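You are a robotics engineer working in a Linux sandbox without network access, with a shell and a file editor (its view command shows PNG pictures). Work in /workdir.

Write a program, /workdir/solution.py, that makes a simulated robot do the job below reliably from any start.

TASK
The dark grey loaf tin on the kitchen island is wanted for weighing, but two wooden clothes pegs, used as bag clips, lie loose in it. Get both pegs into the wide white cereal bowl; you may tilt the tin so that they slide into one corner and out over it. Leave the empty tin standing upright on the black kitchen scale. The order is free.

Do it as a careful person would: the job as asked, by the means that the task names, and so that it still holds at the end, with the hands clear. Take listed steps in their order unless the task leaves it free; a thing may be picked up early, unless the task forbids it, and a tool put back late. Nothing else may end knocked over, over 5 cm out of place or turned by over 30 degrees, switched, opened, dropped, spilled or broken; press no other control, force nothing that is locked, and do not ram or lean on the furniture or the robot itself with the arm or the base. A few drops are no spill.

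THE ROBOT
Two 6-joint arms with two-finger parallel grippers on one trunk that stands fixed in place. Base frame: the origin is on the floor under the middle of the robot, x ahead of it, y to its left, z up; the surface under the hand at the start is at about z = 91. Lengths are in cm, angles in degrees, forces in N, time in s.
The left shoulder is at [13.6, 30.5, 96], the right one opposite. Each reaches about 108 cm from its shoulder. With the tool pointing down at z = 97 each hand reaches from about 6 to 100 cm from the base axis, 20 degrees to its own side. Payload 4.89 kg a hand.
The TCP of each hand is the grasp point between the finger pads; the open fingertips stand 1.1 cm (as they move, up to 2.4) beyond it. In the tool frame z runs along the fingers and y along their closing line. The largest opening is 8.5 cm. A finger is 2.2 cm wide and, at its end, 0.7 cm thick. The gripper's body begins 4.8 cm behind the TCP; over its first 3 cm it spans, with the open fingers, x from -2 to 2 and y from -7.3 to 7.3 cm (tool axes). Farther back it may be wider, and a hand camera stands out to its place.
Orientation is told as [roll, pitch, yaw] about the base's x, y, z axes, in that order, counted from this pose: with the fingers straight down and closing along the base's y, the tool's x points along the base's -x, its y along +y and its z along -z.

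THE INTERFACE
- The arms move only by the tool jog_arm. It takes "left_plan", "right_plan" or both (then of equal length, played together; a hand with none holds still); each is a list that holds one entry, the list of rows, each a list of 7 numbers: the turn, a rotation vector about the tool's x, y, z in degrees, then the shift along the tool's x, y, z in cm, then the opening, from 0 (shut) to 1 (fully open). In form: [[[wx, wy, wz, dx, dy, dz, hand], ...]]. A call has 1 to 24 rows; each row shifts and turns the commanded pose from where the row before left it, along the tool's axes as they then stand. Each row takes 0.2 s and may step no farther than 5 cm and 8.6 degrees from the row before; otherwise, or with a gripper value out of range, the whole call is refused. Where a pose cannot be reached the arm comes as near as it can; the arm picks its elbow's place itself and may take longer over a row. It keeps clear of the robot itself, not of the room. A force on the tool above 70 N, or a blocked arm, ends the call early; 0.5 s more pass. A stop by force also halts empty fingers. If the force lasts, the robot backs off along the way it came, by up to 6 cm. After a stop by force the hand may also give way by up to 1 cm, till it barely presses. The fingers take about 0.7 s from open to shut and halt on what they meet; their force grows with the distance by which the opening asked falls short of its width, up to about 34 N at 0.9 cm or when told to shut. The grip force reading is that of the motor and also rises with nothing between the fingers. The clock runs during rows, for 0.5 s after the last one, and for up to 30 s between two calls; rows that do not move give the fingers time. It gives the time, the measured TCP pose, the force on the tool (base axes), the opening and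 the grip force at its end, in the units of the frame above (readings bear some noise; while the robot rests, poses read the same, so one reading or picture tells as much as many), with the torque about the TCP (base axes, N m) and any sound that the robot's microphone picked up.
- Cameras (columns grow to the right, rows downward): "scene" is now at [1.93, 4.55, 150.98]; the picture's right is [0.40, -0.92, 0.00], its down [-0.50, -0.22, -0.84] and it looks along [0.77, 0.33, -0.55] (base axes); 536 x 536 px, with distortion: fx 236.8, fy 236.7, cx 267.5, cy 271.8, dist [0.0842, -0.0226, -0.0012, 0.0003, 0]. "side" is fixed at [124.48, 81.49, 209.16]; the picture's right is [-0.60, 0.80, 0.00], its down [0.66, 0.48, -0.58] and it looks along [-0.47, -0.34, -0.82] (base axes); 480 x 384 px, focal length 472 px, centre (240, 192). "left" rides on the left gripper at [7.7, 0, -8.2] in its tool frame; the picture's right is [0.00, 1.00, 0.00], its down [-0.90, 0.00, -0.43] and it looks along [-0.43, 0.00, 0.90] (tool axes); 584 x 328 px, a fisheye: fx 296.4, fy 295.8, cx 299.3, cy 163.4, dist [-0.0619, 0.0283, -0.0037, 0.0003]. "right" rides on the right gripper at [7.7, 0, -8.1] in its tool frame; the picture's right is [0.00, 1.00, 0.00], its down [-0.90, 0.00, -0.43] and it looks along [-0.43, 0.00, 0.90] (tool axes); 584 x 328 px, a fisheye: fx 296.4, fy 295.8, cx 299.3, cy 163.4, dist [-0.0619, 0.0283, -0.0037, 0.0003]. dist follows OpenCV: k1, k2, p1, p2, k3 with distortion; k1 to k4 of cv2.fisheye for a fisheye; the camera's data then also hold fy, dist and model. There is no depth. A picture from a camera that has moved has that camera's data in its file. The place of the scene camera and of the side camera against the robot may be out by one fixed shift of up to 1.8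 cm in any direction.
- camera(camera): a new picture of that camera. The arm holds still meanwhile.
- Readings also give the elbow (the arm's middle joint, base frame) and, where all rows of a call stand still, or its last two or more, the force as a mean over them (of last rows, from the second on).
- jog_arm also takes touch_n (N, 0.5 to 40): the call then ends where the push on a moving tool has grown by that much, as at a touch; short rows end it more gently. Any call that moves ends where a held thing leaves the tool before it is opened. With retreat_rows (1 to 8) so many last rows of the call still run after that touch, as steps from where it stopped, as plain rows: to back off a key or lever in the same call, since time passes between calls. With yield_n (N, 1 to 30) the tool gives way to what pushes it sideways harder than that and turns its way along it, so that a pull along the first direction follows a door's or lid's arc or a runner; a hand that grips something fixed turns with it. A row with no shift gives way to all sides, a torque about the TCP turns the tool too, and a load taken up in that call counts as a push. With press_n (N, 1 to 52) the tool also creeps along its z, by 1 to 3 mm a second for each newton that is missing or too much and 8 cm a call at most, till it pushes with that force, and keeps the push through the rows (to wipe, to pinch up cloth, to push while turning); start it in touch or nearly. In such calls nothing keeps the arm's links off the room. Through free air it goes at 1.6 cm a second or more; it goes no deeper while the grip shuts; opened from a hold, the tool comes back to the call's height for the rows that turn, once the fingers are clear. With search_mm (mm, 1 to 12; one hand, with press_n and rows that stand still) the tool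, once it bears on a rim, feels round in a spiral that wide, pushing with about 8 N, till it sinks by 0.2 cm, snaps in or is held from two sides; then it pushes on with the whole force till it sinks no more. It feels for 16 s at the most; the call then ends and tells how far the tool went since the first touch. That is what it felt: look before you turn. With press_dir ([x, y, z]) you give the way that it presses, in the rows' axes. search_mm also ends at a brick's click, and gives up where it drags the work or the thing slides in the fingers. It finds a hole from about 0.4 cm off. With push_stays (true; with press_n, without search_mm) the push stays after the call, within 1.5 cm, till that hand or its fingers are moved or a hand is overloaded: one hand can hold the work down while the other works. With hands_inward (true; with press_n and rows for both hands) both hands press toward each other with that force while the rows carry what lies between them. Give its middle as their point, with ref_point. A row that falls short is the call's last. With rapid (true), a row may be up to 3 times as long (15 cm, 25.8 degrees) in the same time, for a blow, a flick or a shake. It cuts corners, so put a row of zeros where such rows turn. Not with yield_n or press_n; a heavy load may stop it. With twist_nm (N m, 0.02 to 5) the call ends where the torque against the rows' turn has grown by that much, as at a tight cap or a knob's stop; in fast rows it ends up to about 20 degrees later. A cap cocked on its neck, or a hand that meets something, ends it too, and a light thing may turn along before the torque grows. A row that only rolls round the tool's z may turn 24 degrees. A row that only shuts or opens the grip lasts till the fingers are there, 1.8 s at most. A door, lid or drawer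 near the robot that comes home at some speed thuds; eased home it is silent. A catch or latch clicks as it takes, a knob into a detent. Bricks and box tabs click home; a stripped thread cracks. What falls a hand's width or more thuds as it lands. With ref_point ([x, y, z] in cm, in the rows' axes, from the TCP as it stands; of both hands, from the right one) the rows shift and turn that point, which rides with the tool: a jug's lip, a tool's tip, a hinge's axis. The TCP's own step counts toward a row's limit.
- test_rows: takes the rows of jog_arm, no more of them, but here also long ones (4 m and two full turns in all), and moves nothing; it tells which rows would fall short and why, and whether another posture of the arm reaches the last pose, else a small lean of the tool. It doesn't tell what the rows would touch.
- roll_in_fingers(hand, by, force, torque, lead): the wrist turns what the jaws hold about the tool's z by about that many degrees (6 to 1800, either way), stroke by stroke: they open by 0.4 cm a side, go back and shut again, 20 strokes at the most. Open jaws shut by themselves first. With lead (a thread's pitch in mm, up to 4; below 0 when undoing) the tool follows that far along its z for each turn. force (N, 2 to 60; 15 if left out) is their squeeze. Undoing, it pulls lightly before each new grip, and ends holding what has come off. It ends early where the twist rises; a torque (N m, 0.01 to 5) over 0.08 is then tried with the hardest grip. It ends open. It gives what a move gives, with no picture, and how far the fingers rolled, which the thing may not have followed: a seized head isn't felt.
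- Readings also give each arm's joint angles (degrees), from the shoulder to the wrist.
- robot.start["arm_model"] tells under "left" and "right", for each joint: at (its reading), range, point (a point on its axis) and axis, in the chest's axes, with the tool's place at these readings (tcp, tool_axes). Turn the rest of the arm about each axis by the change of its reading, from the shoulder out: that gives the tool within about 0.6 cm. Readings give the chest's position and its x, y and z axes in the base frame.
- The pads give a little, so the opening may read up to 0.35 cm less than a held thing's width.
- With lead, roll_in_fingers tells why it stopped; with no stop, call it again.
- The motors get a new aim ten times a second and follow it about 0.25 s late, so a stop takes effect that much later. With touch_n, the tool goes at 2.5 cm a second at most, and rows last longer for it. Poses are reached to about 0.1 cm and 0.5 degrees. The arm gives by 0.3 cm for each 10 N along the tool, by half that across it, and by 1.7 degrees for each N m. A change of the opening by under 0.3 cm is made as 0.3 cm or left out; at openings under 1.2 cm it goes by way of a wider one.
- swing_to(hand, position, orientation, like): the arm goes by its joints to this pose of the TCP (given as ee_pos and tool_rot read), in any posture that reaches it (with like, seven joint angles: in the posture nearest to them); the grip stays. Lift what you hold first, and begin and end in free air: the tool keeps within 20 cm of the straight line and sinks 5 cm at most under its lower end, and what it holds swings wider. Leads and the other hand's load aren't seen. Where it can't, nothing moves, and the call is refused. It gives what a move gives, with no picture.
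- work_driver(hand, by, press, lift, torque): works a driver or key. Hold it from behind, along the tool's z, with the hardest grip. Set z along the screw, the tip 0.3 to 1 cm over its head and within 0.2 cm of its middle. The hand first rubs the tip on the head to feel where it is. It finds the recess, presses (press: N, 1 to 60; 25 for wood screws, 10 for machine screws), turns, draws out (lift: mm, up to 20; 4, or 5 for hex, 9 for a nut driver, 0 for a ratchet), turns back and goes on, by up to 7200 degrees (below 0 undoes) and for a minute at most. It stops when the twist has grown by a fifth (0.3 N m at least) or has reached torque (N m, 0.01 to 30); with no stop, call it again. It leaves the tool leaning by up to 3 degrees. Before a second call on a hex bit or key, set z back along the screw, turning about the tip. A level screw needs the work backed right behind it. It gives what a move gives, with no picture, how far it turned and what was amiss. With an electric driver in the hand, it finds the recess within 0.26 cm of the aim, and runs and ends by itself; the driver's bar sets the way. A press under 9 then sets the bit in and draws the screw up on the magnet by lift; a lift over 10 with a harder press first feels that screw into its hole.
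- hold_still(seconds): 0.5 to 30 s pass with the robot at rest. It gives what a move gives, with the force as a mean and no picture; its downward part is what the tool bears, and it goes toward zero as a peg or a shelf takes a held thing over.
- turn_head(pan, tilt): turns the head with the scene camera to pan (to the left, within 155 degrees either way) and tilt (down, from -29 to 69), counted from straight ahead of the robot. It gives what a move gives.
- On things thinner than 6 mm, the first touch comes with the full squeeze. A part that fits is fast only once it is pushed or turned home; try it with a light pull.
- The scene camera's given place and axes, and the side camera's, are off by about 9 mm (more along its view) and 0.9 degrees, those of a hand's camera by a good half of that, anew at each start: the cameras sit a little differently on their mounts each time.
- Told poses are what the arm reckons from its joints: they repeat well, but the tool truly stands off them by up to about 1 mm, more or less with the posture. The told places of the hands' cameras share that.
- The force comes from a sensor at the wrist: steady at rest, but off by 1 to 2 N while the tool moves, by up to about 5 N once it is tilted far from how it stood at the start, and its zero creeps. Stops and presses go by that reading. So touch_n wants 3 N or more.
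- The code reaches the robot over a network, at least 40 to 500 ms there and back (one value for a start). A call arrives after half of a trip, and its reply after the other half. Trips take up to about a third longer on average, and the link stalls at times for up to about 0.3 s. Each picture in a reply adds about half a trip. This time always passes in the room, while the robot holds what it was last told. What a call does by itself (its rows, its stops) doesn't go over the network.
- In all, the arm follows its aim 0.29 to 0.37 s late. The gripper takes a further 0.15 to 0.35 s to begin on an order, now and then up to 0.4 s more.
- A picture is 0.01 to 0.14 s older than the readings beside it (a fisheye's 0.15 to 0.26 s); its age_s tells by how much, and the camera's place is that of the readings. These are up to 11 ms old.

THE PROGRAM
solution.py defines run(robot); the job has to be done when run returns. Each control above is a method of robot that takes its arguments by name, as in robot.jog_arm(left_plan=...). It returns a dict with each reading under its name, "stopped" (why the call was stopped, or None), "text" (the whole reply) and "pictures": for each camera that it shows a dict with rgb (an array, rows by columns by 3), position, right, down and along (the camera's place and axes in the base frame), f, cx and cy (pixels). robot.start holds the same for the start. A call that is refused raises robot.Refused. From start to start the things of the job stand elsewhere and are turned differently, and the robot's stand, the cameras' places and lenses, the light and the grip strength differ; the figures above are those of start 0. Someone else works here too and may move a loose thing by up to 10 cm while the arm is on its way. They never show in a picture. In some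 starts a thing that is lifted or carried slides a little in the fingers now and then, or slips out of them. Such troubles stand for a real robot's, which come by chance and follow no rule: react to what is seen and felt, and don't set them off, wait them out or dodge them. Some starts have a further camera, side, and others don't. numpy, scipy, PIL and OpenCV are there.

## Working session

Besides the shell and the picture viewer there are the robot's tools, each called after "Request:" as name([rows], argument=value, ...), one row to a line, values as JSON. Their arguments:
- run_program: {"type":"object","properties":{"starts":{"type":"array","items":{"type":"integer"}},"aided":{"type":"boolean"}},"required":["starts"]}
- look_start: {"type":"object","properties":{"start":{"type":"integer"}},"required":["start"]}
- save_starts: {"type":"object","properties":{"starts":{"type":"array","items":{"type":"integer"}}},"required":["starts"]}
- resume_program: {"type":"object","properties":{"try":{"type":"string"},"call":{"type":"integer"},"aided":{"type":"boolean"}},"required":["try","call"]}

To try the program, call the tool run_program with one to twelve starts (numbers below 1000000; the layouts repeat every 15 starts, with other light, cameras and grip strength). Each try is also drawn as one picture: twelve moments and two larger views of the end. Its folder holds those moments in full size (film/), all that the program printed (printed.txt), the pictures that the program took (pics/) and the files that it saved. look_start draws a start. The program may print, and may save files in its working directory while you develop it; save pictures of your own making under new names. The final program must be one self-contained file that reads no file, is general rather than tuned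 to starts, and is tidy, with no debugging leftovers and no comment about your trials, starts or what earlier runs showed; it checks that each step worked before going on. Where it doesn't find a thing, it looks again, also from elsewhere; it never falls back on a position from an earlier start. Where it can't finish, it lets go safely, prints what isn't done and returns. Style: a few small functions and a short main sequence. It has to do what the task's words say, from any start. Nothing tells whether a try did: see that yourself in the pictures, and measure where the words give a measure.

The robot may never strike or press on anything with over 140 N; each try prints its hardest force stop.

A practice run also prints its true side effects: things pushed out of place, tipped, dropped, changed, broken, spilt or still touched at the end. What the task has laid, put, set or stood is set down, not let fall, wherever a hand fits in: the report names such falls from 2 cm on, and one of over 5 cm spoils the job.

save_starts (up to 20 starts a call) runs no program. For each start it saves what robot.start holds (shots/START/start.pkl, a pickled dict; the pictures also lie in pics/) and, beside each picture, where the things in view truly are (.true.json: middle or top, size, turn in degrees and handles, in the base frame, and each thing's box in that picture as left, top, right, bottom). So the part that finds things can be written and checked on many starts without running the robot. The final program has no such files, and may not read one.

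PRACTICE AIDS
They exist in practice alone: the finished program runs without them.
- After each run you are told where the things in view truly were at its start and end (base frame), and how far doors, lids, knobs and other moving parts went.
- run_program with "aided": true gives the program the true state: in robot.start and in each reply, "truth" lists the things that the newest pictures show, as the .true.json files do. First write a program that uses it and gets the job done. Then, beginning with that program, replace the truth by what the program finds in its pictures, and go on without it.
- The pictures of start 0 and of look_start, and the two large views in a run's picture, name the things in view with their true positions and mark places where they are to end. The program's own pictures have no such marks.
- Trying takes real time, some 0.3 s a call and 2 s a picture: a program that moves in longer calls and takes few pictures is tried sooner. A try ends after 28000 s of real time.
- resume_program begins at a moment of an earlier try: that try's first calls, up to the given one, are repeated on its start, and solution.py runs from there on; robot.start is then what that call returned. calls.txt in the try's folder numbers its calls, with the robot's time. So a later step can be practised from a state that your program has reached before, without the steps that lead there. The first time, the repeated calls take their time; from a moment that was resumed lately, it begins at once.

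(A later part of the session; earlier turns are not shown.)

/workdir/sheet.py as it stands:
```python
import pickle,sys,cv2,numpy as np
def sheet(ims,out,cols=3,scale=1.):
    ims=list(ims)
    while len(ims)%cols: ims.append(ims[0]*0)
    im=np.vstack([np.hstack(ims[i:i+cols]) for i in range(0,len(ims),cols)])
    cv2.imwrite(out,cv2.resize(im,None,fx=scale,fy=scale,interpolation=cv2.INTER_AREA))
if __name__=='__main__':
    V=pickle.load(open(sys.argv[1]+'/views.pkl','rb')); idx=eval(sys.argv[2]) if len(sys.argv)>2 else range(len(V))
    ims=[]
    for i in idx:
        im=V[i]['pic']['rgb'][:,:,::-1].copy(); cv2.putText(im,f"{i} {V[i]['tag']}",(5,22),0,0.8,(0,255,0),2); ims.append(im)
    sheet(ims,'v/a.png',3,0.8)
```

Request:
run_program(starts=[103,104,105,106,107,108,109,110,111,112,113,114])

```text
start 103: the program ran to its end; ended at 193 s after 130 calls; force stops 0; side effects: none; picture: runs/009_start103/film.png
truly, at the start (base frame, cm): clothes peg middle [64.6, 33.0, 91.9], turned 135.0 degrees; cereal bowl middle [61.1, 9.6, 94.1], turned 135.0 degrees; clothes peg middle [71.7, 40.0, 91.9], turned 135.0 degrees; loaf tin middle [68.2, 36.5, 94.5], turned -135.0 degrees; kitchen scale pan top [99.1, 45.1, 94.0], turned -135.0 degrees; radio crank middle [42.6, -4.6, 102.1], turned to -0.0 degrees (shut 0.0, open 360.0); crank weather radio middle [45.0, -2.3, 95.8], turned -135.0 degrees; radio band dial middle [38.9, -2.1, 94.0], turned to 0.0 degrees (shut 0.0, open 120.0); radio switch middle [42.3, 1.3, 94.3], turned to -0.0 degrees (shut 0.0, open 30.0); nickel coin middle [61.3, -23.3, 91.1], turned -137.0 degrees; quarter coin middle [66.7, -20.4, 91.1], turned 136.0 degrees; nickel coin middle [64.8, -23.8, 91.1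], turned 117.0 degrees
truly, at the end (base frame, cm): clothes peg middle [62.3, 10.6, 92.4], turned 134.0 degrees; cereal bowl middle [61.1, 9.6, 94.1], turned 135.0 degrees; clothes peg middle [60.5, 9.0, 92.1], turned 136.0 degrees; loaf tin middle [98.3, 45.9, 97.5], turned -133.0 degrees; kitchen scale pan top [99.1, 45.1, 94.0], turned -135.0 degrees; coffee mill crank middle [111.6, 57.3, 105.9], turned to -0.0 degrees (shut 0.0, open 360.0); kitchen scale tare button middle [88.7, 48.2, 94.1], slid to -0.0 (shut 0.0, open 0.2); kitchen scale middle [97.9, 46.4, 92.5], turned -135.0 degrees; radio crank middle [42.6, -4.6, 102.1], turned to -0.0 degrees (shut 0.0, open 360.0); nickel coin middle [61.3, -23.3, 91.1], turned -137.0 degrees; penny coin middle [63.9, -26.5, 91.1], turned 155.0 degrees; quarter coin middle [65.6, -29.3, 91.1], turned -171.0 degrees; nickel coin middle [64.8, -23.8, 91.1], turned 117.0 degrees; crank weather radio middle [45.0, -2.3, 95.8], turned -135.0 degrees
truly, parts that move: radio crank turns from 0 (shut) to 360 (open) degrees: -0 at the start, -0 to -0 on the way, -0 at the end; radio band dial turns from 0 (shut) to 120 (open) degrees: 0 at the start, 0 to 0 on the way, 0 at the end; radio switch turns from 0 (shut) to 30 (open) degrees: -0 at the start, -0 to -0 on the way, -0 at the end; kitchen scale tare button slides from 0 (shut) to 2 (open) mm: -0 at the start, -0 to -0 on the way, -0 at the end; coffee mill crank turns from 0 (shut) to 360 (open) degrees: -0 at the start, -0 to -0 on the way, -0 at the end
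Done: both pegs lie in the bowl and the empty tin stands on the scale.

start 104: the program ran to its end; ended at 184 s after 132 calls; force stops 0; side effects: none; picture: runs/009_start104/film.png
truly, at the start (base frame, cm): clothes peg middle [69.9, 27.7, 91.9], turned 135.0 degrees; cereal bowl middle [74.1, 3.7, 94.1], turned -136.0 degrees; clothes peg middle [76.9, 34.8, 91.9], turned 135.0 degrees; loaf tin middle [73.4, 31.3, 94.5], turned -135.0 degrees; kitchen scale pan top [104.4, 39.9, 94.0], turned -135.0 degrees; radio crank middle [47.8, -9.9, 102.1], turned to -0.0 degrees (shut 0.0, open 360.0); crank weather radio middle [50.2, -7.5, 95.8], turned -135.0 degrees; radio switch middle [47.5, -4.0, 94.3], turned to -0.0 degrees (shut 0.0, open 30.0); radio band dial middle [44.1, -7.3, 94.0], turned to 0.0 degrees (shut 0.0, open 120.0); nickel coin middle [61.3, -23.3, 91.1], turned -137.0 degrees; quarter coin middle [66.7, -20.4, 91.1], turned 136.0 degrees; nickel coin middle [64.8, -23.8, 91.1], turned 117.0 degrees; penny coin middle [63.9, -26.5, 91.1], turned 155.0 degrees; penny coin middle [68.4, -22.6, 91.1], turned 102.0 degrees; quarter coin middle [67.2, -24.7, 91.1], turned 83.0 degrees; penny coin middle [68.2, -26.9, 91.1], turned 49.0 degrees
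truly, at the end (base frame, cm): clothes peg middle [74.8, 4.4, 92.1], turned 134.0 degrees; cereal bowl middle [74.1, 3.7, 94.1], turned -136.0 degrees; clothes peg middle [73.4, 2.9, 92.1], turned 136.0 degrees; loaf tin middle [104.1, 40.4, 97.5], turned -136.0 degrees; kitchen scale pan top [104.4, 39.9, 94.0], turned -135.0 degrees; kitchen scale tare button middle [94.0, 43.0, 94.1], slid to -0.0 (shut 0.0, open 0.2); coffee mill crank middle [116.9, 52.1, 105.9], turned to -0.0 degrees (shut 0.0, open 360.0); kitchen scale middle [103.1, 41.2, 92.5], turned -135.0 degrees; radio crank middle [47.8, -9.9, 102.1], turned to -0.0 degrees (shut 0.0, open 360.0); nickel coin middle [61.3, -23.3, 91.1], turned -137.0 degrees; penny coin middle [63.9, -26.5, 91.1], turned 155.0 degrees; quarter coin middle [65.6, -29.3, 91.1], turned -171.0 degrees; coin bank lid middle [77.7, -35.3, 101.9], turned to -0.0 degrees (shut 0.0, open 90.0); nickel coin middle [64.8, -23.8, 91.1], turned 117.0 degrees; crank weather radio middle [50.2, -7.5, 95.8], turned -135.0 degrees; quarter coin middle [67.2, -24.7, 91.1], turned 83.0 degrees
truly, parts that move: radio crank turns from 0 (shut) to 360 (open) degrees: -0 at the start, -0 to -0 on the way, -0 at the end; radio switch turns from 0 (shut) to 30 (open) degrees: -0 at the start, -0 to -0 on the way, -0 at the end; radio band dial turns from 0 (shut) to 120 (open) degrees: 0 at the start, 0 to 0 on the way, 0 at the end; coin bank lid turns from 0 (shut) to 90 (open) degrees: -0 at the start, -0 to -0 on the way, -0 at the end; kitchen scale tare button slides from 0 (shut) to 2 (open) mm: -0 at the start, -0 to -0 on the way, -0 at the end; coffee mill crank turns from 0 (shut) to 360 (open) degrees: -0 at the start, -0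 to -0 on the way, -0 at the end
Done: both pegs lie in the bowl and the empty tin stands on the scale.

start 105: the program ran to its end; ended at 176 s after 126 calls; force stops 0; side effects: none; picture: runs/009_start105/film.png
truly, at the start (base frame, cm): clothes peg middle [61.5, 36.1, 91.9], turned 135.0 degrees; cereal bowl middle [64.5, 14.0, 94.1], turned -60.0 degrees; clothes peg middle [68.6, 43.1, 91.9], turned 135.0 degrees; loaf tin middle [65.1, 39.6, 94.5], turned -135.0 degrees; kitchen scale pan top [96.0, 48.2, 94.0], turned -135.0 degrees; radio crank middle [39.5, -1.5, 102.1], turned to -0.0 degrees (shut 0.0, open 360.0); crank weather radio middle [41.9, 0.8, 95.8], turned -135.0 degrees; radio switch middle [39.2, 4.4, 94.3], turned to -0.0 degrees (shut 0.0, open 30.0); radio band dial middle [35.8, 1.0, 94.0], turned to 0.0 degrees (shut 0.0, open 120.0); nickel coin middle [57.8, -19.7, 91.1], turned -137.0 degrees; quarter coin middle [63.1, -16.9, 91.1], turned 136.0 degrees; mug middle [73.3, -1.9, 95.8], turned -165.0 degrees; nickel coin middle [61.2, -20.2, 91.1], turned 117.0 degrees; penny coin middle [64.8, -19.0, 91.1], turned 102.0 degrees; penny coin middle [60.3, -23.0, 91.1], turned 155.0 degrees; quarter coin middle [63.6, -21.2, 91.1], turned 83.0 degrees
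truly, at the end (base frame, cm): clothes peg middle [65.3, 14.8, 92.3], turned 138.0 degrees; cereal bowl middle [64.5, 14.0, 94.1], turned -59.0 degrees; clothes peg middle [63.9, 13.3, 92.1], turned 141.0 degrees; loaf tin middle [95.8, 48.5, 97.5], turned -134.0 degrees; kitchen scale pan top [96.0, 48.2, 94.0], turned -135.0 degrees; coffee mill crank middle [108.5, 60.4, 105.9], turned to -0.0 degrees (shut 0.0, open 360.0); kitchen scale tare button middle [85.6, 51.3, 94.1], slid to -0.0 (shut 0.0, open 0.2); kitchen scale middle [94.8, 49.5, 92.5], turned -135.0 degrees; coin bank lid middle [74.2, -31.8, 101.9], turned to -0.0 degrees (shut 0.0, open 90.0); quarter coin middle [62.1, -25.7, 91.1], turned -171.0 degrees; penny coin middle [60.3, -23.0, 91.1], turned 155.0 degrees; nickel coin middle [57.8, -19.7, 91.1], turned -137.0 degrees; nickel coin middle [61.2, -20.2, 91.1], turned 117.0 degrees; penny coin middle [64.6, -23.3, 91.1], turned 49.0 degrees; quarter coin middle [63.6, -21.2, 91.1], turned 83.0 degrees; counting coin bank middle [74.2, -31.8, 96.0], turned -135.0 degrees
truly, parts that move: radio crank turns from 0 (shut) to 360 (open) degrees: -0 at the start, -0 to -0 on the way, -0 at the end; radio switch turns from 0 (shut) to 30 (open) degrees: -0 at the start, -0 to -0 on the way, -0 at the end; radio band dial turns from 0 (shut) to 120 (open) degrees: 0 at the start, 0 to 0 on the way, 0 at the end; coin bank lid turns from 0 (shut) to 90 (open) degrees: -0 at the start, -0 to -0 on the way, -0 at the end; kitchen scale tare button slides from 0 (shut) to 2 (open) mm: -0 at the start, -0 to -0 on the way, -0 at the end; coffee mill crank turns from 0 (shut) to 360 (open) degrees: -0 at the start, -0 to -0 on the way, -0 at the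 end
Done: both pegs lie in the bowl and the empty tin stands on the scale.

start 106: the program ran to its end; ended at 161 s after 130 calls; force stops 0; side effects: none; picture: runs/009_start106/film.png
truly, at the start (base frame, cm): clothes peg middle [70.6, 27.0, 91.9], turned 135.0 degrees; cereal bowl middle [73.4, 6.6, 94.1], turned 124.0 degrees; clothes peg middle [77.6, 34.1, 91.9], turned 135.0 degrees; loaf tin middle [74.1, 30.5, 94.5], turned -135.0 degrees; kitchen scale pan top [105.1, 39.2, 94.0], turned -135.0 degrees; radio crank middle [48.5, -10.6, 102.1], turned to -0.0 degrees (shut 0.0, open 360.0); radio band dial middle [44.8, -8.0, 94.0], turned to 0.0 degrees (shut 0.0, open 120.0); radio switch middle [48.2, -4.7, 94.3], turned to -0.0 degrees (shut 0.0, open 30.0); crank weather radio middle [50.9, -8.2, 95.8], turned -135.0 degrees
truly, at the end (base frame, cm): clothes peg middle [74.4, 7.4, 92.3], turned 134.0 degrees; cereal bowl middle [73.4, 6.6, 94.1], turned 124.0 degrees; clothes peg middle [72.7, 6.0, 92.1], turned 138.0 degrees; loaf tin middle [104.6, 39.7, 97.5], turned -135.0 degrees; kitchen scale pan top [105.1, 39.2, 94.0], turned -135.0 degrees; kitchen scale tare button middle [94.7, 42.3, 94.1], slid to -0.0 (shut 0.0, open 0.2); kitchen scale middle [103.8, 40.4, 92.5], turned -135.0 degrees; coffee mill crank middle [117.6, 51.4, 105.9], turned to -0.0 degrees (shut 0.0, open 360.0); radio crank middle [48.5, -10.6, 102.1], turned to -0.0 degrees (shut 0.0, open 360.0); coffee mill middle [124.3, 56.7, 100.3], turned -135.0 degrees; grounds cup middle [123.3, 57.7, 94.1], turned 135.0 degrees; grey pastry board middle [119.4, 19.2, 91.6], turned 139.0 degrees; crank weather radio middle [50.9,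 -8.2, 95.8], turned -135.0 degrees; radio band dial middle [44.8, -8.0, 94.0], turned to 0.0 degrees (shut 0.0, open 120.0)
truly, parts that move: radio crank turns from 0 (shut) to 360 (open) degrees: -0 at the start, -0 to -0 on the way, -0 at the end; radio band dial turns from 0 (shut) to 120 (open) degrees: 0 at the start, 0 to 0 on the way, 0 at the end; radio switch turns from 0 (shut) to 30 (open) degrees: -0 at the start, -0 to -0 on the way, -0 at the end; kitchen scale tare button slides from 0 (shut) to 2 (open) mm: -0 at the start, -0 to -0 on the way, -0 at the end; coffee mill crank turns from 0 (shut) to 360 (open) degrees: -0 at the start, -0 to -0 on the way, -0 at the end
Done: both pegs lie in the bowl and the empty tin stands on the scale.

start 107: the program ran to its end; ended at 235 s after 200 calls; force stops 1, the hardest at 73 N; side effects: loaf pan tipped; picture: runs/009_start107/film.png
truly, at the start (base frame, cm): clothes peg middle [70.2, 34.4, 91.9], turned 135.0 degrees; cereal bowl middle [47.2, 16.2, 94.1], turned -28.0 degrees; clothes peg middle [77.3, 41.5, 91.9], turned 135.0 degrees; loaf tin middle [73.8, 38.0, 94.5], turned -135.0 degrees; kitchen scale pan top [104.7, 46.6, 94.0], turned -135.0 degrees; radio crank middle [48.2, -3.2, 102.1], turned to -0.0 degrees (shut 0.0, open 360.0); radio band dial middle [44.5, -0.6, 94.0], turned to 0.0 degrees (shut 0.0, open 120.0); radio switch middle [47.9, 2.7, 94.3], turned to -0.0 degrees (shut 0.0, open 30.0); crank weather radio middle [50.6, -0.8, 95.8], turned -135.0 degrees; quarter coin middle [59.6, -6.3, 91.1], turned 136.0 degrees; nickel coin middle [57.7, -9.6, 91.1], turned 117.0 degrees; penny coin middle [56.8, -12.4, 91.1], turned 155.0 degrees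; penny coin middle [61.3, -8.4, 91.1], turned 102.0 degrees; quarter coin middle [60.1, -10.6, 91.1], turned 83.0 degrees; quarter coin middle [58.5, -15.1, 91.1], turned -171.0 degrees; penny coin middle [61.1, -12.7, 91.1], turned 49.0 degrees
truly, at the end (base frame, cm): clothes peg middle [47.8, 17.1, 92.1], turned 137.0 degrees; cereal bowl middle [47.2, 16.2, 94.1], turned -28.0 degrees; clothes peg middle [46.6, 15.4, 92.1], turned 137.0 degrees; loaf tin middle [69.4, 42.3, 96.5], turned -135.0 degrees; kitchen scale pan top [104.7, 46.6, 94.0], turned -135.0 degrees; radio crank middle [48.2, -3.2, 102.1], turned to -0.0 degrees (shut 0.0, open 360.0); coin bank lid middle [70.6, -21.1, 101.9], turned to -0.0 degrees (shut 0.0, open 90.0); quarter coin middle [58.5, -15.1, 91.1], turned -171.0 degrees; penny coin middle [56.8, -12.4, 91.1], turned 155.0 degrees
truly, parts that move: radio crank turns from 0 (shut) to 360 (open) degrees: -0 at the start, -0 to -0 on the way, -0 at the end; radio band dial turns from 0 (shut) to 120 (open) degrees: 0 at the start, 0 to 0 on the way, 0 at the end; radio switch turns from 0 (shut) to 30 (open) degrees: -0 at the start, -0 to -0 on the way, -0 at the end; coin bank lid turns from 0 (shut) to 90 (open) degrees: -0 at the start, -0 to -0 on the way, -0 at the end; kitchen scale tare button slides from 0 (shut) to 2 (open) mm: -0 at the start, -0 to 2 on the way, -0 at the end; coffee mill crank turns from 0 (shut) to 360 (open) degrees: -0 at the start, -0 to -0 on the way, -0 at the end
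Stopped, as the tin was not found. Not done: the empty tin upright onto the scale.

start 108: the program ran to its end; ended at 186 s after 153 calls; force stops 0; side effects: none; picture: runs/009_start108/film.png
truly, at the start (base frame, cm): clothes peg middle [73.4, 24.2, 91.9], turned 135.0 degrees; cereal bowl middle [65.0, 7.3, 94.1], turned -40.0 degrees; clothes peg middle [80.5, 31.3, 91.9], turned 135.0 degrees; loaf tin middle [76.9, 27.7, 94.5], turned -135.0 degrees; kitchen scale pan top [107.9, 36.3, 94.0], turned -135.0 degrees; radio crank middle [51.4, -13.4, 102.1], turned to -0.0 degrees (shut 0.0, open 360.0); radio band dial middle [47.6, -10.9, 94.0], turned to 0.0 degrees (shut 0.0, open 120.0); radio switch middle [51.1, -7.5, 94.3], turned to -0.0 degrees (shut 0.0, open 30.0); crank weather radio middle [53.7, -11.0, 95.8], turned -135.0 degrees; quarter coin middle [63.1, -16.9, 91.1], turned 136.0 degrees; penny coin middle [60.3, -23.0, 91.1], turned 155.0 degrees; penny coin middle [64.8, -19.0, 91.1], turned 102.0 degrees; quarter coin middle [63.6, -21.2, 91.1], turned 83.0 degrees; quarter coin middle [62.1, -25.7, 91.1], turned -171.0 degrees; penny coin middle [64.6, -23.3, 91.1], turned 49.0 degrees; nickel coin middle [68.3, -20.8, 91.1], turned 170.0 degrees
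truly, at the end (base frame, cm): clothes peg middle [65.7, 8.0, 92.1], turned 127.0 degrees; cereal bowl middle [65.0, 7.3, 94.1], turned -40.0 degrees; clothes peg middle [64.3, 6.6, 92.1], turned 135.0 degrees; loaf tin middle [107.5, 36.7, 97.5], turned -135.0 degrees; kitchen scale pan top [107.9, 36.3, 94.0], turned -135.0 degrees; kitchen scale tare button middle [97.5, 39.4, 94.1], slid to -0.0 (shut 0.0, open 0.2); kitchen scale middle [106.6, 37.6, 92.5], turned -135.0 degrees; coffee mill crank middle [120.4, 48.5, 105.9], turned to -0.0 degrees (shut 0.0, open 360.0); radio crank middle [51.4, -13.4, 102.1], turned to -0.0 degrees (shut 0.0, open 360.0); radio band dial middle [47.6, -10.9, 94.0], turned to 0.0 degrees (shut 0.0, open 120.0); coffee mill middle [127.1, 53.9, 100.3], turned -135.0 degrees; crank weather radio middle [53.7, -11.0, 95.8], turned -135.0 degrees; grey pastry board middle [122.2, 16.4, 91.6], turned 139.0 degrees; nickel coin middle [57.8, -19.7, 91.1], turned -137.0 degrees; penny coin middle [60.3, -23.0, 91.1], turned 155.0 degrees; grounds cup middle [126.1, 54.9, 94.1], turned 135.0 degrees
truly, parts that move: radio crank turns from 0 (shut) to 360 (open) degrees: -0 at the start, -0 to -0 on the way, -0 at the end; radio band dial turns from 0 (shut) to 120 (open) degrees: 0 at the start, 0 to 0 on the way, 0 at the end; radio switch turns from 0 (shut) to 30 (open) degrees: -0 at the start, -0 to -0 on the way, -0 at the end; coin bank lid turns from 0 (shut) to 90 (open) degrees: -0 at the start, -0 to -0 on the way, -0 at the end; kitchen scale tare button slides from 0 (shut) to 2 (open) mm: -0 at the start, -0 to -0 on the way, -0 at the end; coffee mill crank turns from 0 (shut) to 360 (open) degrees: -0 at the start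, -0 to -0 on the way, -0 at the end
Done: both pegs lie in the bowl and the empty tin stands on the scale.

start 109: the program ran to its end; ended at 198 s after 126 calls; force stops 0; side effects: none; picture: runs/009_start109/film.png
truly, at the start (base frame, cm): clothes peg middle [59.5, 38.0, 91.9], turned 135.0 degrees; cereal bowl middle [56.0, 14.7, 94.1], turned 135.0 degrees; clothes peg middle [66.6, 45.1, 91.9], turned 135.0 degrees; loaf tin middle [63.1, 41.6, 94.5], turned -135.0 degrees; kitchen scale pan top [94.0, 50.2, 94.0], turned -135.0 degrees; radio crank middle [37.5, 0.4, 102.1], turned to -0.0 degrees (shut 0.0, open 360.0); crank weather radio middle [39.9, 2.8, 95.8], turned -135.0 degrees; radio switch middle [37.2, 6.3, 94.3], turned to -0.0 degrees (shut 0.0, open 30.0); radio band dial middle [33.8, 3.0, 94.0], turned to 0.0 degrees (shut 0.0, open 120.0)
truly, at the end (base frame, cm): clothes peg middle [57.2, 15.8, 92.5], turned 140.0 degrees; cereal bowl middle [56.0, 14.7, 94.1], turned 135.0 degrees; clothes peg middle [55.6, 14.2, 92.1], turned 142.0 degrees; loaf tin middle [93.7, 50.4, 97.5], turned -134.0 degrees; kitchen scale pan top [94.0, 50.2, 94.0], turned -135.0 degrees; coffee mill crank middle [106.5, 62.4, 105.9], turned to -0.0 degrees (shut 0.0, open 360.0); kitchen scale tare button middle [83.6, 53.3, 94.1], slid to -0.0 (shut 0.0, open 0.2); kitchen scale middle [92.8, 51.5, 92.5], turned -135.0 degrees; coffee mill middle [113.3, 67.7, 100.3], turned -135.0 degrees; grey pastry board middle [108.3, 30.3, 91.6], turned 139.0 degrees; grounds cup middle [112.3, 68.7, 94.1], turned 135.0 degrees
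truly, parts that move: radio crank turns from 0 (shut) to 360 (open) degrees: -0 at the start, -0 to -0 on the way, -0 at the end; radio switch turns from 0 (shut) to 30 (open) degrees: -0 at the start, -0 to -0 on the way, -0 at the end; radio band dial turns from 0 (shut) to 120 (open) degrees: 0 at the start, 0 to 0 on the way, 0 at the end; kitchen scale tare button slides from 0 (shut) to 2 (open) mm: -0 at the start, -0 to -0 on the way, -0 at the end; coffee mill crank turns from 0 (shut) to 360 (open) degrees: -0 at the start, -0 to -0 on the way, -0 at the end
Done: both pegs lie in the bowl and the empty tin stands on the scale.

start 110: the program ran to its end; ended at 192 s after 131 calls; force stops 0; side effects: none; picture: runs/009_start110/film.png
truly, at the start (base frame, cm): clothes peg middle [73.5, 24.0, 91.9], turned 135.0 degrees; cereal bowl middle [67.5, 4.7, 94.1], turned 50.0 degrees; clothes peg middle [80.6, 31.1, 91.9], turned 135.0 degrees; loaf tin middle [77.1, 27.6, 94.5], turned -135.0 degrees; kitchen scale pan top [108.0, 36.2, 94.0], turned -135.0 degrees; radio crank middle [51.5, -13.6, 102.1], turned to -0.0 degrees (shut 0.0, open 360.0); radio band dial middle [47.8, -11.0, 94.0], turned to 0.0 degrees (shut 0.0, open 120.0); radio switch middle [51.2, -7.7, 94.3], turned to -0.0 degrees (shut 0.0, open 30.0); crank weather radio middle [53.9, -11.2, 95.8], turned -135.0 degrees
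truly, at the end (base frame, cm): clothes peg middle [68.4, 5.4, 92.3], turned 132.0 degrees; cereal bowl middle [67.5, 4.7, 94.1], turned 50.0 degrees; clothes peg middle [66.8, 4.0, 92.1], turned 137.0 degrees; loaf tin middle [107.8, 36.8, 97.5], turned -136.0 degrees; kitchen scale pan top [108.0, 36.2, 94.0], turned -135.0 degrees; kitchen scale tare button middle [97.6, 39.3, 94.1], slid to -0.0 (shut 0.0, open 0.2); kitchen scale middle [106.8, 37.5, 92.5], turned -135.0 degrees; coffee mill crank middle [120.5, 48.4, 105.9], turned to -0.0 degrees (shut 0.0, open 360.0); radio crank middle [51.5, -13.6, 102.1], turned to -0.0 degrees (shut 0.0, open 360.0); coffee mill middle [127.3, 53.7, 100.3], turned -135.0 degrees; radio band dial middle [47.8, -11.0, 94.0], turned to 0.0 degrees (shut 0.0, open 120.0); crank weather radio middle [53.9, -11.2, 95.8], turned -135.0 degrees; grounds cup middle [126.3, 54.7, 94.1], turned 135.0 degrees; grey pastry board middle [122.3, 16.3, 91.6], turned 139.0 degrees; radio switch middle [51.2, -7.7, 94.3], turned to -0.0 degrees (shut 0.0, open 30.0); nickel coin middle [64.8, -26.8, 91.1], turned -137.0 degrees
truly, parts that move: radio crank turns from 0 (shut) to 360 (open) degrees: -0 at the start, -0 to -0 on the way, -0 at the end; radio band dial turns from 0 (shut) to 120 (open) degrees: 0 at the start, 0 to 0 on the way, 0 at the end; radio switch turns from 0 (shut) to 30 (open) degrees: -0 at the start, -0 to -0 on the way, -0 at the end; kitchen scale tare button slides from 0 (shut) to 2 (open) mm: -0 at the start, -0 to -0 on the way, -0 at the end; coffee mill crank turns from 0 (shut) to 360 (open) degrees: -0 at the start, -0 to -0 on the way, -0 at the end; island middle second drawer slides from 0 (shut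) to 390 (open) mm: 0 at the start, 0 to 0 on the way, 0 at the end
Done: both pegs lie in the bowl and the empty tin stands on the scale.

start 111: the program ran to its end; ended at 178 s after 131 calls; force stops 0; side effects: none; picture: runs/009_start111/film.png
truly, at the start (base frame, cm): clothes peg middle [71.2, 23.1, 91.9], turned 135.0 degrees; cereal bowl middle [66.5, 2.6, 94.1], turned -125.0 degrees; clothes peg middle [78.3, 30.2, 91.9], turned 135.0 degrees; loaf tin middle [74.7, 26.7, 94.5], turned -135.0 degrees; kitchen scale pan top [105.7, 35.3, 94.0], turned -135.0 degrees; radio crank middle [49.2, -14.5, 102.1], turned to -0.0 degrees (shut 0.0, open 360.0); radio band dial middle [45.4, -11.9, 94.0], turned to 0.0 degrees (shut 0.0, open 120.0); radio switch middle [48.9, -8.6, 94.3], turned to -0.0 degrees (shut 0.0, open 30.0); crank weather radio middle [51.5, -12.1, 95.8], turned -135.0 degrees; nickel coin middle [64.8, -19.7, 91.1], turned -137.0 degrees
truly, at the end (base frame, cm): clothes peg middle [67.5, 3.4, 92.3], turned 135.0 degrees; cereal bowl middle [66.5, 2.6, 94.1], turned -125.0 degrees; clothes peg middle [65.8, 1.9, 92.1], turned 136.0 degrees; loaf tin middle [105.3, 35.8, 97.5], turned -136.0 degrees; kitchen scale pan top [105.7, 35.3, 94.0], turned -135.0 degrees; kitchen scale tare button middle [95.3, 38.4, 94.1], slid to -0.0 (shut 0.0, open 0.2); kitchen scale middle [104.4, 36.6, 92.5], turned -135.0 degrees; coffee mill crank middle [118.2, 47.5, 105.9], turned to -0.0 degrees (shut 0.0, open 360.0); radio crank middle [49.2, -14.5, 102.1], turned to -0.0 degrees (shut 0.0, open 360.0); coffee mill middle [124.9, 52.8, 100.3], turned -135.0 degrees; grounds cup middle [124.0, 53.8, 94.1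], turned 135.0 degrees; grey pastry board middle [120.0, 15.3, 91.6], turned 139.0 degrees; radio band dial middle [45.4, -11.9, 94.0], turned to 0.0 degrees (shut 0.0, open 120.0); crank weather radio middle [51.5, -12.1, 95.8], turned -135.0 degrees
truly, parts that move: radio crank turns from 0 (shut) to 360 (open) degrees: -0 at the start, -0 to -0 on the way, -0 at the end; radio band dial turns from 0 (shut) to 120 (open) degrees: 0 at the start, 0 to 0 on the way, 0 at the end; radio switch turns from 0 (shut) to 30 (open) degrees: -0 at the start, -0 to -0 on the way, -0 at the end; kitchen scale tare button slides from 0 (shut) to 2 (open) mm: -0 at the start, -0 to -0 on the way, -0 at the end; coffee mill crank turns from 0 (shut) to 360 (open) degrees: -0 at the start, -0 to -0 on the way, -0 at the end
Done: both pegs lie in the bowl and the empty tin stands on the scale.

start 112: the program ran to its end; ended at 166 s after 138 calls; force stops 0; side effects: none; picture: runs/009_start112/film.png
truly, at the start (base frame, cm): clothes peg middle [71.8, 23.7, 91.9], turned 135.0 degrees; cereal bowl middle [81.0, 5.4, 94.1], turned -135.0 degrees; clothes peg middle [78.8, 30.8, 91.9], turned 135.0 degrees; loaf tin middle [75.3, 27.2, 94.5], turned -135.0 degrees; kitchen scale pan top [106.3, 35.8, 94.0], turned -135.0 degrees; radio crank middle [49.7, -13.9, 102.1], turned to -0.0 degrees (shut 0.0, open 360.0); radio band dial middle [46.0, -11.4, 94.0], turned to 0.0 degrees (shut 0.0, open 120.0); radio switch middle [49.4, -8.0, 94.3], turned to -0.0 degrees (shut 0.0, open 30.0); crank weather radio middle [52.1, -11.5, 95.8], turned -135.0 degrees; nickel coin middle [64.8, -19.7, 91.1], turned -137.0 degrees
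truly, at the end (base frame, cm): clothes peg middle [81.7, 6.2, 92.1], turned 134.0 degrees; cereal bowl middle [81.0, 5.4, 94.1], turned -135.0 degrees; clothes peg middle [80.3, 4.7, 92.1], turned 140.0 degrees; loaf tin middle [106.0, 36.2, 97.5], turned -135.0 degrees; kitchen scale pan top [106.3, 35.8, 94.0], turned -135.0 degrees; kitchen scale tare button middle [95.9, 38.9, 94.1], slid to -0.0 (shut 0.0, open 0.2); kitchen scale middle [105.0, 37.1, 92.5], turned -135.0 degrees; coffee mill crank middle [118.8, 48.1, 105.9], turned to -0.0 degrees (shut 0.0, open 360.0); radio crank middle [49.7, -13.9, 102.1], turned to -0.0 degrees (shut 0.0, open 360.0); coffee mill middle [125.5, 53.4, 100.3], turned -135.0 degrees; radio band dial middle [46.0, -11.4, 94.0], turned to 0.0 degrees (shut 0.0, open 120.0); grey pastry board middle [120.6, 15.9, 91.6], turned 139.0 degrees; crank weather radio middle [52.1, -11.5, 95.8], turned -135.0 degrees; grounds cup middle [124.5, 54.4, 94.1], turned 135.0 degrees; radio switch middle [49.4, -8.0, 94.3], turned to -0.0 degrees (shut 0.0, open 30.0)
truly, parts that move: radio crank turns from 0 (shut) to 360 (open) degrees: -0 at the start, -0 to -0 on the way, -0 at the end; radio band dial turns from 0 (shut) to 120 (open) degrees: 0 at the start, 0 to 0 on the way, 0 at the end; radio switch turns from 0 (shut) to 30 (open) degrees: -0 at the start, -0 to -0 on the way, -0 at the end; kitchen scale tare button slides from 0 (shut) to 2 (open) mm: -0 at the start, -0 to -0 on the way, -0 at the end; coffee mill crank turns from 0 (shut) to 360 (open) degrees: -0 at the start, -0 to -0 on the way, -0 at the end
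Done: both pegs lie in the bowl and the empty tin stands on the scale.

start 113: the program ran to its end; ended at 224 s after 143 calls; force stops 0; side effects: none; picture: runs/009_start113/film.png
truly, at the start (base frame, cm): clothes peg middle [55.9, 34.6, 91.9], turned 135.0 degrees; cereal bowl middle [52.4, 11.2, 94.1], turned 135.0 degrees; clothes peg middle [63.0, 41.6, 91.9], turned 135.0 degrees; loaf tin middle [59.5, 38.1, 94.5], turned -135.0 degrees; kitchen scale pan top [90.4, 46.7, 94.0], turned -135.0 degrees; radio crank middle [33.9, -3.0, 102.1], turned to -0.0 degrees (shut 0.0, open 360.0); crank weather radio middle [36.3, -0.6, 95.8], turned -135.0 degrees; radio switch middle [33.6, 2.9, 94.3], turned to -0.0 degrees (shut 0.0, open 30.0); radio band dial middle [30.2, -0.5, 94.0], turned to 0.0 degrees (shut 0.0, open 120.0); mug middle [67.7, -3.3, 95.8], turned -165.0 degrees; nickel coin middle [57.8, -26.8, 91.1], turned -137.0 degrees
truly, at the end (base frame, cm): clothes peg middle [53.3, 12.1, 92.3], turned 139.0 degrees; cereal bowl middle [52.4, 11.2, 94.1], turned 135.0 degrees; clothes peg middle [51.7, 10.4, 92.3], turned 140.0 degrees; loaf tin middle [90.1, 47.2, 97.5], turned -134.0 degrees; kitchen scale pan top [90.4, 46.7, 94.0], turned -135.0 degrees; coffee mill crank middle [102.9, 58.9, 105.9], turned to -0.0 degrees (shut 0.0, open 360.0); kitchen scale tare button middle [80.0, 49.8, 94.1], slid to -0.0 (shut 0.0, open 0.2); kitchen scale middle [89.2, 48.0, 92.5], turned -135.0 degrees; coffee mill middle [109.7, 64.3, 100.3], turned -135.0 degrees; grey pastry board middle [104.7, 26.8, 91.6], turned 139.0 degrees; grounds cup middle [108.7, 65.3, 94.1], turned 135.0 degrees; radio crank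 middle [33.9, -3.0, 102.1], turned to -0.0 degrees (shut 0.0, open 360.0); nickel coin middle [57.8, -26.8, 91.1], turned -137.0 degrees; penny coin middle [60.3, -30.1, 91.1], turned 155.0 degrees; quarter coin middle [62.1, -32.8, 91.1], turned -171.0 degrees; nickel coin middle [61.2, -27.3, 91.1], turned 117.0 degrees
truly, parts that move: radio crank turns from 0 (shut) to 360 (open) degrees: -0 at the start, -0 to -0 on the way, -0 at the end; radio switch turns from 0 (shut) to 30 (open) degrees: -0 at the start, -0 to -0 on the way, -0 at the end; radio band dial turns from 0 (shut) to 120 (open) degrees: 0 at the start, 0 to 0 on the way, 0 at the end; coin bank lid turns from 0 (shut) to 90 (open) degrees: -0 at the start, -0 to -0 on the way, -0 at the end; kitchen scale tare button slides from 0 (shut) to 2 (open) mm: -0 at the start, -0 to -0 on the way, -0 at the end; coffee mill crank turns from 0 (shut) to 360 (open) degrees: -0 at the start, -0 to -0 on the way, -0 at the end
Done: both pegs lie in the bowl and the empty tin stands on the scale.

start 114: the program ran to its end; ended at 184 s after 126 calls; force stops 0; side effects: none; picture: runs/009_start114/film.png
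truly, at the start (base frame, cm): clothes peg middle [60.7, 36.8, 91.9], turned 135.0 degrees; cereal bowl middle [59.5, 10.0, 94.1], turned 44.0 degrees; clothes peg middle [67.8, 43.9, 91.9], turned 135.0 degrees; loaf tin middle [64.3, 40.4, 94.5], turned -135.0 degrees; kitchen scale pan top [95.2, 49.0, 94.0], turned -135.0 degrees; radio crank middle [38.7, -0.8, 102.1], turned to -0.0 degrees (shut 0.0, open 360.0); crank weather radio middle [41.1, 1.6, 95.8], turned -135.0 degrees; radio switch middle [38.4, 5.1, 94.3], turned to -0.0 degrees (shut 0.0, open 30.0); radio band dial middle [35.0, 1.8, 94.0], turned to 0.0 degrees (shut 0.0, open 120.0); mug middle [72.5, -1.1, 95.8], turned -165.0 degrees; nickel coin middle [61.3, -23.3, 91.1], turned -137.0 degrees; quarter coin middle [66.7, -20.4, 91.1], turned 136.0 degrees; nickel coin middle [64.8, -23.8, 91.1], turned 117.0 degrees; penny coin middle [68.4, -22.6, 91.1], turned 102.0 degrees; penny coin middle [63.9, -26.5, 91.1], turned 155.0 degrees; quarter coin middle [67.2, -24.7, 91.1], turned 83.0 degrees
truly, at the end (base frame, cm): clothes peg middle [60.3, 10.8, 92.1], turned 133.0 degrees; cereal bowl middle [59.6, 10.0, 94.1], turned 44.0 degrees; clothes peg middle [58.9, 9.3, 92.1], turned 137.0 degrees; loaf tin middle [95.0, 49.5, 97.5], turned -134.0 degrees; kitchen scale pan top [95.2, 49.0, 94.0], turned -135.0 degrees; coffee mill crank middle [107.7, 61.2, 105.9], turned to -0.0 degrees (shut 0.0, open 360.0); kitchen scale tare button middle [84.8, 52.1, 94.1], slid to -0.0 (shut 0.0, open 0.2); kitchen scale middle [94.0, 50.3, 92.5], turned -135.0 degrees; nickel coin middle [61.3, -23.3, 91.1], turned -137.0 degrees; penny coin middle [63.9, -26.5, 91.1], turned 155.0 degrees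; quarter coin middle [65.6, -29.3, 91.1], turned -171.0 degrees; coin bank lid middle [77.7, -35.3, 101.9], turned to -0.0 degrees (shut 0.0, open 90.0); nickel coin middle [64.8, -23.8, 91.1], turned 117.0 degrees; quarter coin middle [67.2, -24.7, 91.1], turned 83.0 degrees; penny coin middle [68.2, -26.9, 91.1], turned 49.0 degrees; quarter coin middle [66.7, -20.4, 91.1], turned 136.0 degrees
truly, parts that move: radio crank turns from 0 (shut) to 360 (open) degrees: -0 at the start, -0 to -0 on the way, -0 at the end; radio switch turns from 0 (shut) to 30 (open) degrees: -0 at the start, -0 to -0 on the way, -0 at the end; radio band dial turns from 0 (shut) to 120 (open) degrees: 0 at the start, 0 to 0 on the way, 0 at the end; coin bank lid turns from 0 (shut) to 90 (open) degrees: -0 at the start, -0 to -0 on the way, -0 at the end; kitchen scale tare button slides from 0 (shut) to 2 (open) mm: -0 at the start, -0 to -0 on the way, -0 at the end; coffee mill crank turns from 0 (shut) to 360 (open) degrees: -0 at the start, -0 to -0 on the way, -0 at the end
Done: both pegs lie in the bowl and the empty tin stands on the scale.
```

```bash
cd /workdir && grep -A62 -m1 wall_grip runs/009_start107/log.txt | cut -c1-330; python3 sheet.py runs/009_start107 "range(15,27)"
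```

```text
   = wall_grip  P([ 1.   -5.8   5.55] yaw-167 tilt41)
play 121.3 3  [94.32, 47.33, 112.78] [17.5, 18.1, -131.8] F [-1.1, -0.3, -0.7] op 4.0 el 42.0 
play 123.8 9  [61.55, 39.98, 110.18] [21.3, 36.2, -122.0] F [-1.4, -0.9, -0.8] op 4.0 el 119.5 
play 125.0 3  [67.63, 42.87, 102.85] [21.0, 36.1, -122.1] F [-2.0, -1.0, -0.8] op 4.0 el 117.8 
LOOK 16 take_tin F [-2.0, -1.2, -0.5]
   = fit_outline ['tin'] P([73.89 37.89 91.  ] yaw-135 tilt0) q0.71 s0.61
   = fit_outline ['tin'] P([69.82 38.61 94.  ] yaw-134 tilt0) q0.59 s0.45
   = fit_outline ['tin'] P([74.21 37.88 91.06] yaw-138 tilt8) q0.73 s0.64
play 131.2 14 {'touch_n': 6} [68.93, 41.41, 96.5] [21.1, 36.1, -122.6] F [-1.6, -0.4, -0.2] op 4.0 el 119.4 
play 133.1 3  [68.95, 41.4, 96.53] [21.0, 36.1, -122.6] F [-1.1, -1.4, 1.2] op 1.04 el 119.4 
   = take_tin  True
play 134.3 3  [69.0, 41.46, 102.53] [21.0, 36.1, -122.6] F [-3.1, -0.2, -1.7] op 1.21 el 115.7 
LOOK 17 carry_tin F [-3.1, 0.8, -0.2]
   = fit_outline ['tin'] P([72.23 39.25 92.92] yaw-137 tilt18) q0.70 s0.54
play 137.4 3  [68.9, 41.48, 108.71] [21.1, 35.9, -122.6] F [-1.4, -0.8, -4.7] op 0.41 el 110.9 
play 139.6 8  [86.28, 46.45, 108.87] [21.3, 36.2, -121.9] F [-2.4, -1.0, -4.2] op 0.41 el 81.5 
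LOOK 18 carry_tin F [-2.0, -1.2, -4.3]
   = fit_outline ['tin'] P([ 93.78  43.5  104.09] yaw-133 tilt14) q0.50 s0.36
play 143.5 6  [98.71, 49.82, 108.3] [22.9, 38.6, -120.9] F [-3.8, -0.5, 1.8] op 0.44 el 54.4 STOP
!! ['heard: click', 'stops so far: 1, the hardest at 73 N', 'stopped in row 6 (left hand): the force on the tool passed its limit at 73 N (the readings are from after the stop); the commanded pose is now the measured one']
LOOK 19 carry_tin F [-3.7, -1.4, 2.5]
   = fit_outline ['tin'] P([104.58  46.26 107.43] yaw-132 tilt19) q0.60 s0.10
   = fit_outline ['scale'] P([108.58  54.89  91.  ] yaw136 tilt0) q0.55 s0.42
   = locate_scale  None
   = carry_tin  False
play 148.6 13  [68.95, 41.45, 108.04] [21.3, 35.7, -122.5] F [-1.8, -0.1, -4.2] op 0.41 el 111.4 
play 152.3 73 {'touch_n': 6} [68.96, 41.4, 105.52] [21.2, 35.8, -122.5] F [-2.3, -1.2, -2.7] op 0.41 el 113.5 STOP
   = set_down  True
play 154.0 3  [68.96, 41.41, 105.52] [21.2, 35.8, -122.5] F [-1.4, -0.8, -0.2] op 4.0 el 113.5 
play 155.4 4  [67.65, 42.82, 111.73] [21.2, 35.8, -122.5] F [-1.8, -0.6, -0.7] op 4.0 el 110.1 
play 157.3 6  [61.55, 40.12, 119.32] [21.2, 35.9, -122.5] F [-1.5, -0.5, -0.8] op 4.0 el 108.9 
   = put_back  None
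play 160.8 12  [94.38, 45.01, 127.87] [30.2, -26.9, -50.2] F [-1.1, -1.0, -0.2] op 4.0 el 35.6 
LOOK 20 look_at F [-1.0, -1.1, -0.1]
   = fit_outline ['tin'] P([106.12  49.74  91.  ] yaw-134 tilt0) q0.46 s0.59
   = fit_outline ['tin'] P([97.12 43.2  94.  ] yaw-132 tilt0) q0.41 s0.62
   = fit_outline ['tin'] P([105.41  49.66  91.64] yaw-133 tilt7) q0.48 s0.60
   = fit_outline ['tin'] P([73.75 38.02 91.  ] yaw-135 tilt0) q0.80 s0.99
   = fit_outline ['tin'] P([73.71 38.02 91.  ] yaw45 tilt0) q0.72 s1.00
   = fit_outline ['tin'] P([73.78 38.06 91.  ] yaw-135 tilt0) q0.76 s1.00
   = fit_outline ['tin'] P([47.05  0.91 91.  ] yaw-149 tilt0) q0.29 s1.00
play 168.1 7  [74.6, 37.07, 115.02] [0.2, -0.2, -45.1] F [0.0, 0.1, -0.4] op 4.0 el 57.1 
LOOK 21 look_at F [0.0, 0.1, -0.2]
   = fit_outline ['tin'] P([67.86 43.62 91.  ] yaw-136 tilt0) q0.51 s0.56
   = fit_outline ['tin'] P([67.29 43.86 94.  ] yaw-135 tilt0) q0.51 s0.54
   = fit_outline ['tin'] P([69.55 42.25 92.48] yaw-135 tilt20) q0.57 s0.56
play 171.9 3  [68.7, 42.8, 114.97] [-0.1, 0.0, -45.6] F [-0.3, -0.3, 0.1] op 4.0 el 69.7 
LOOK 22 look_at F [-0.4, 0.2, -0.2]
   = fit_outline ['tin'] P([67.99 43.06 91.  ] yaw-135 tilt0) q0.43 s1.00
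   = fit_outline ['tin'] P([67.37 44.68 94.  ] yaw-135 tilt0) q0.39 s1.00
   = fit_outline ['tin'] P([66.69 42.94 91.15] yaw-140 tilt21) q0.47 s1.00
play 175.5 3  [74.53, 37.15, 114.99] [0.0, 0.1, -45.2] F [-0.1, -0.4, -0.4] op 4.0 el 56.7 
LOOK 23 look_at F [-0.3, -0.4, -0.4]
   = fit_outline ['tin'] P([67.87 43.63 91.  ] yaw-136 tilt0) q0.49 s0.57
   = fit_outline ['tin'] P([66.28 44.82 94.  ] yaw-135 tilt0) q0.52 s0.51
   = fit_outline ['tin'] P([69.35 42.68 92.7 ] yaw-134 tilt20) q0.56 s0.56
play 178.9 1  [74.6, 37.14, 114.98] [-0.1, 0.0, -45.1] F [-0.6, -0.1, -0.4] op 4.0 el 56.8 
LOOK 24 look_at F [-0.7, 0.1, -0.5]
   = fit_outline ['tin'] P([67.95 43.7  91.  ] yaw44 tilt0) q0.49 s0.57
   = fit_outline ['tin'] P([67.8  44.36 94.  ] yaw45 tilt0) q0.50 s0.54
   = fit_outline ['tin'] P([69.54 42.22 92.27] yaw44 tilt20) q0.55 s0.57
play 183.6 7  [57.37, 52.44, 126.32] [0.3, -0.2, -44.7] F [-0.1, -0.6, -0.2] op 4.0 el 67.7 
LOOK 25 look_at F [0.1, -0.5, -0.2]
```

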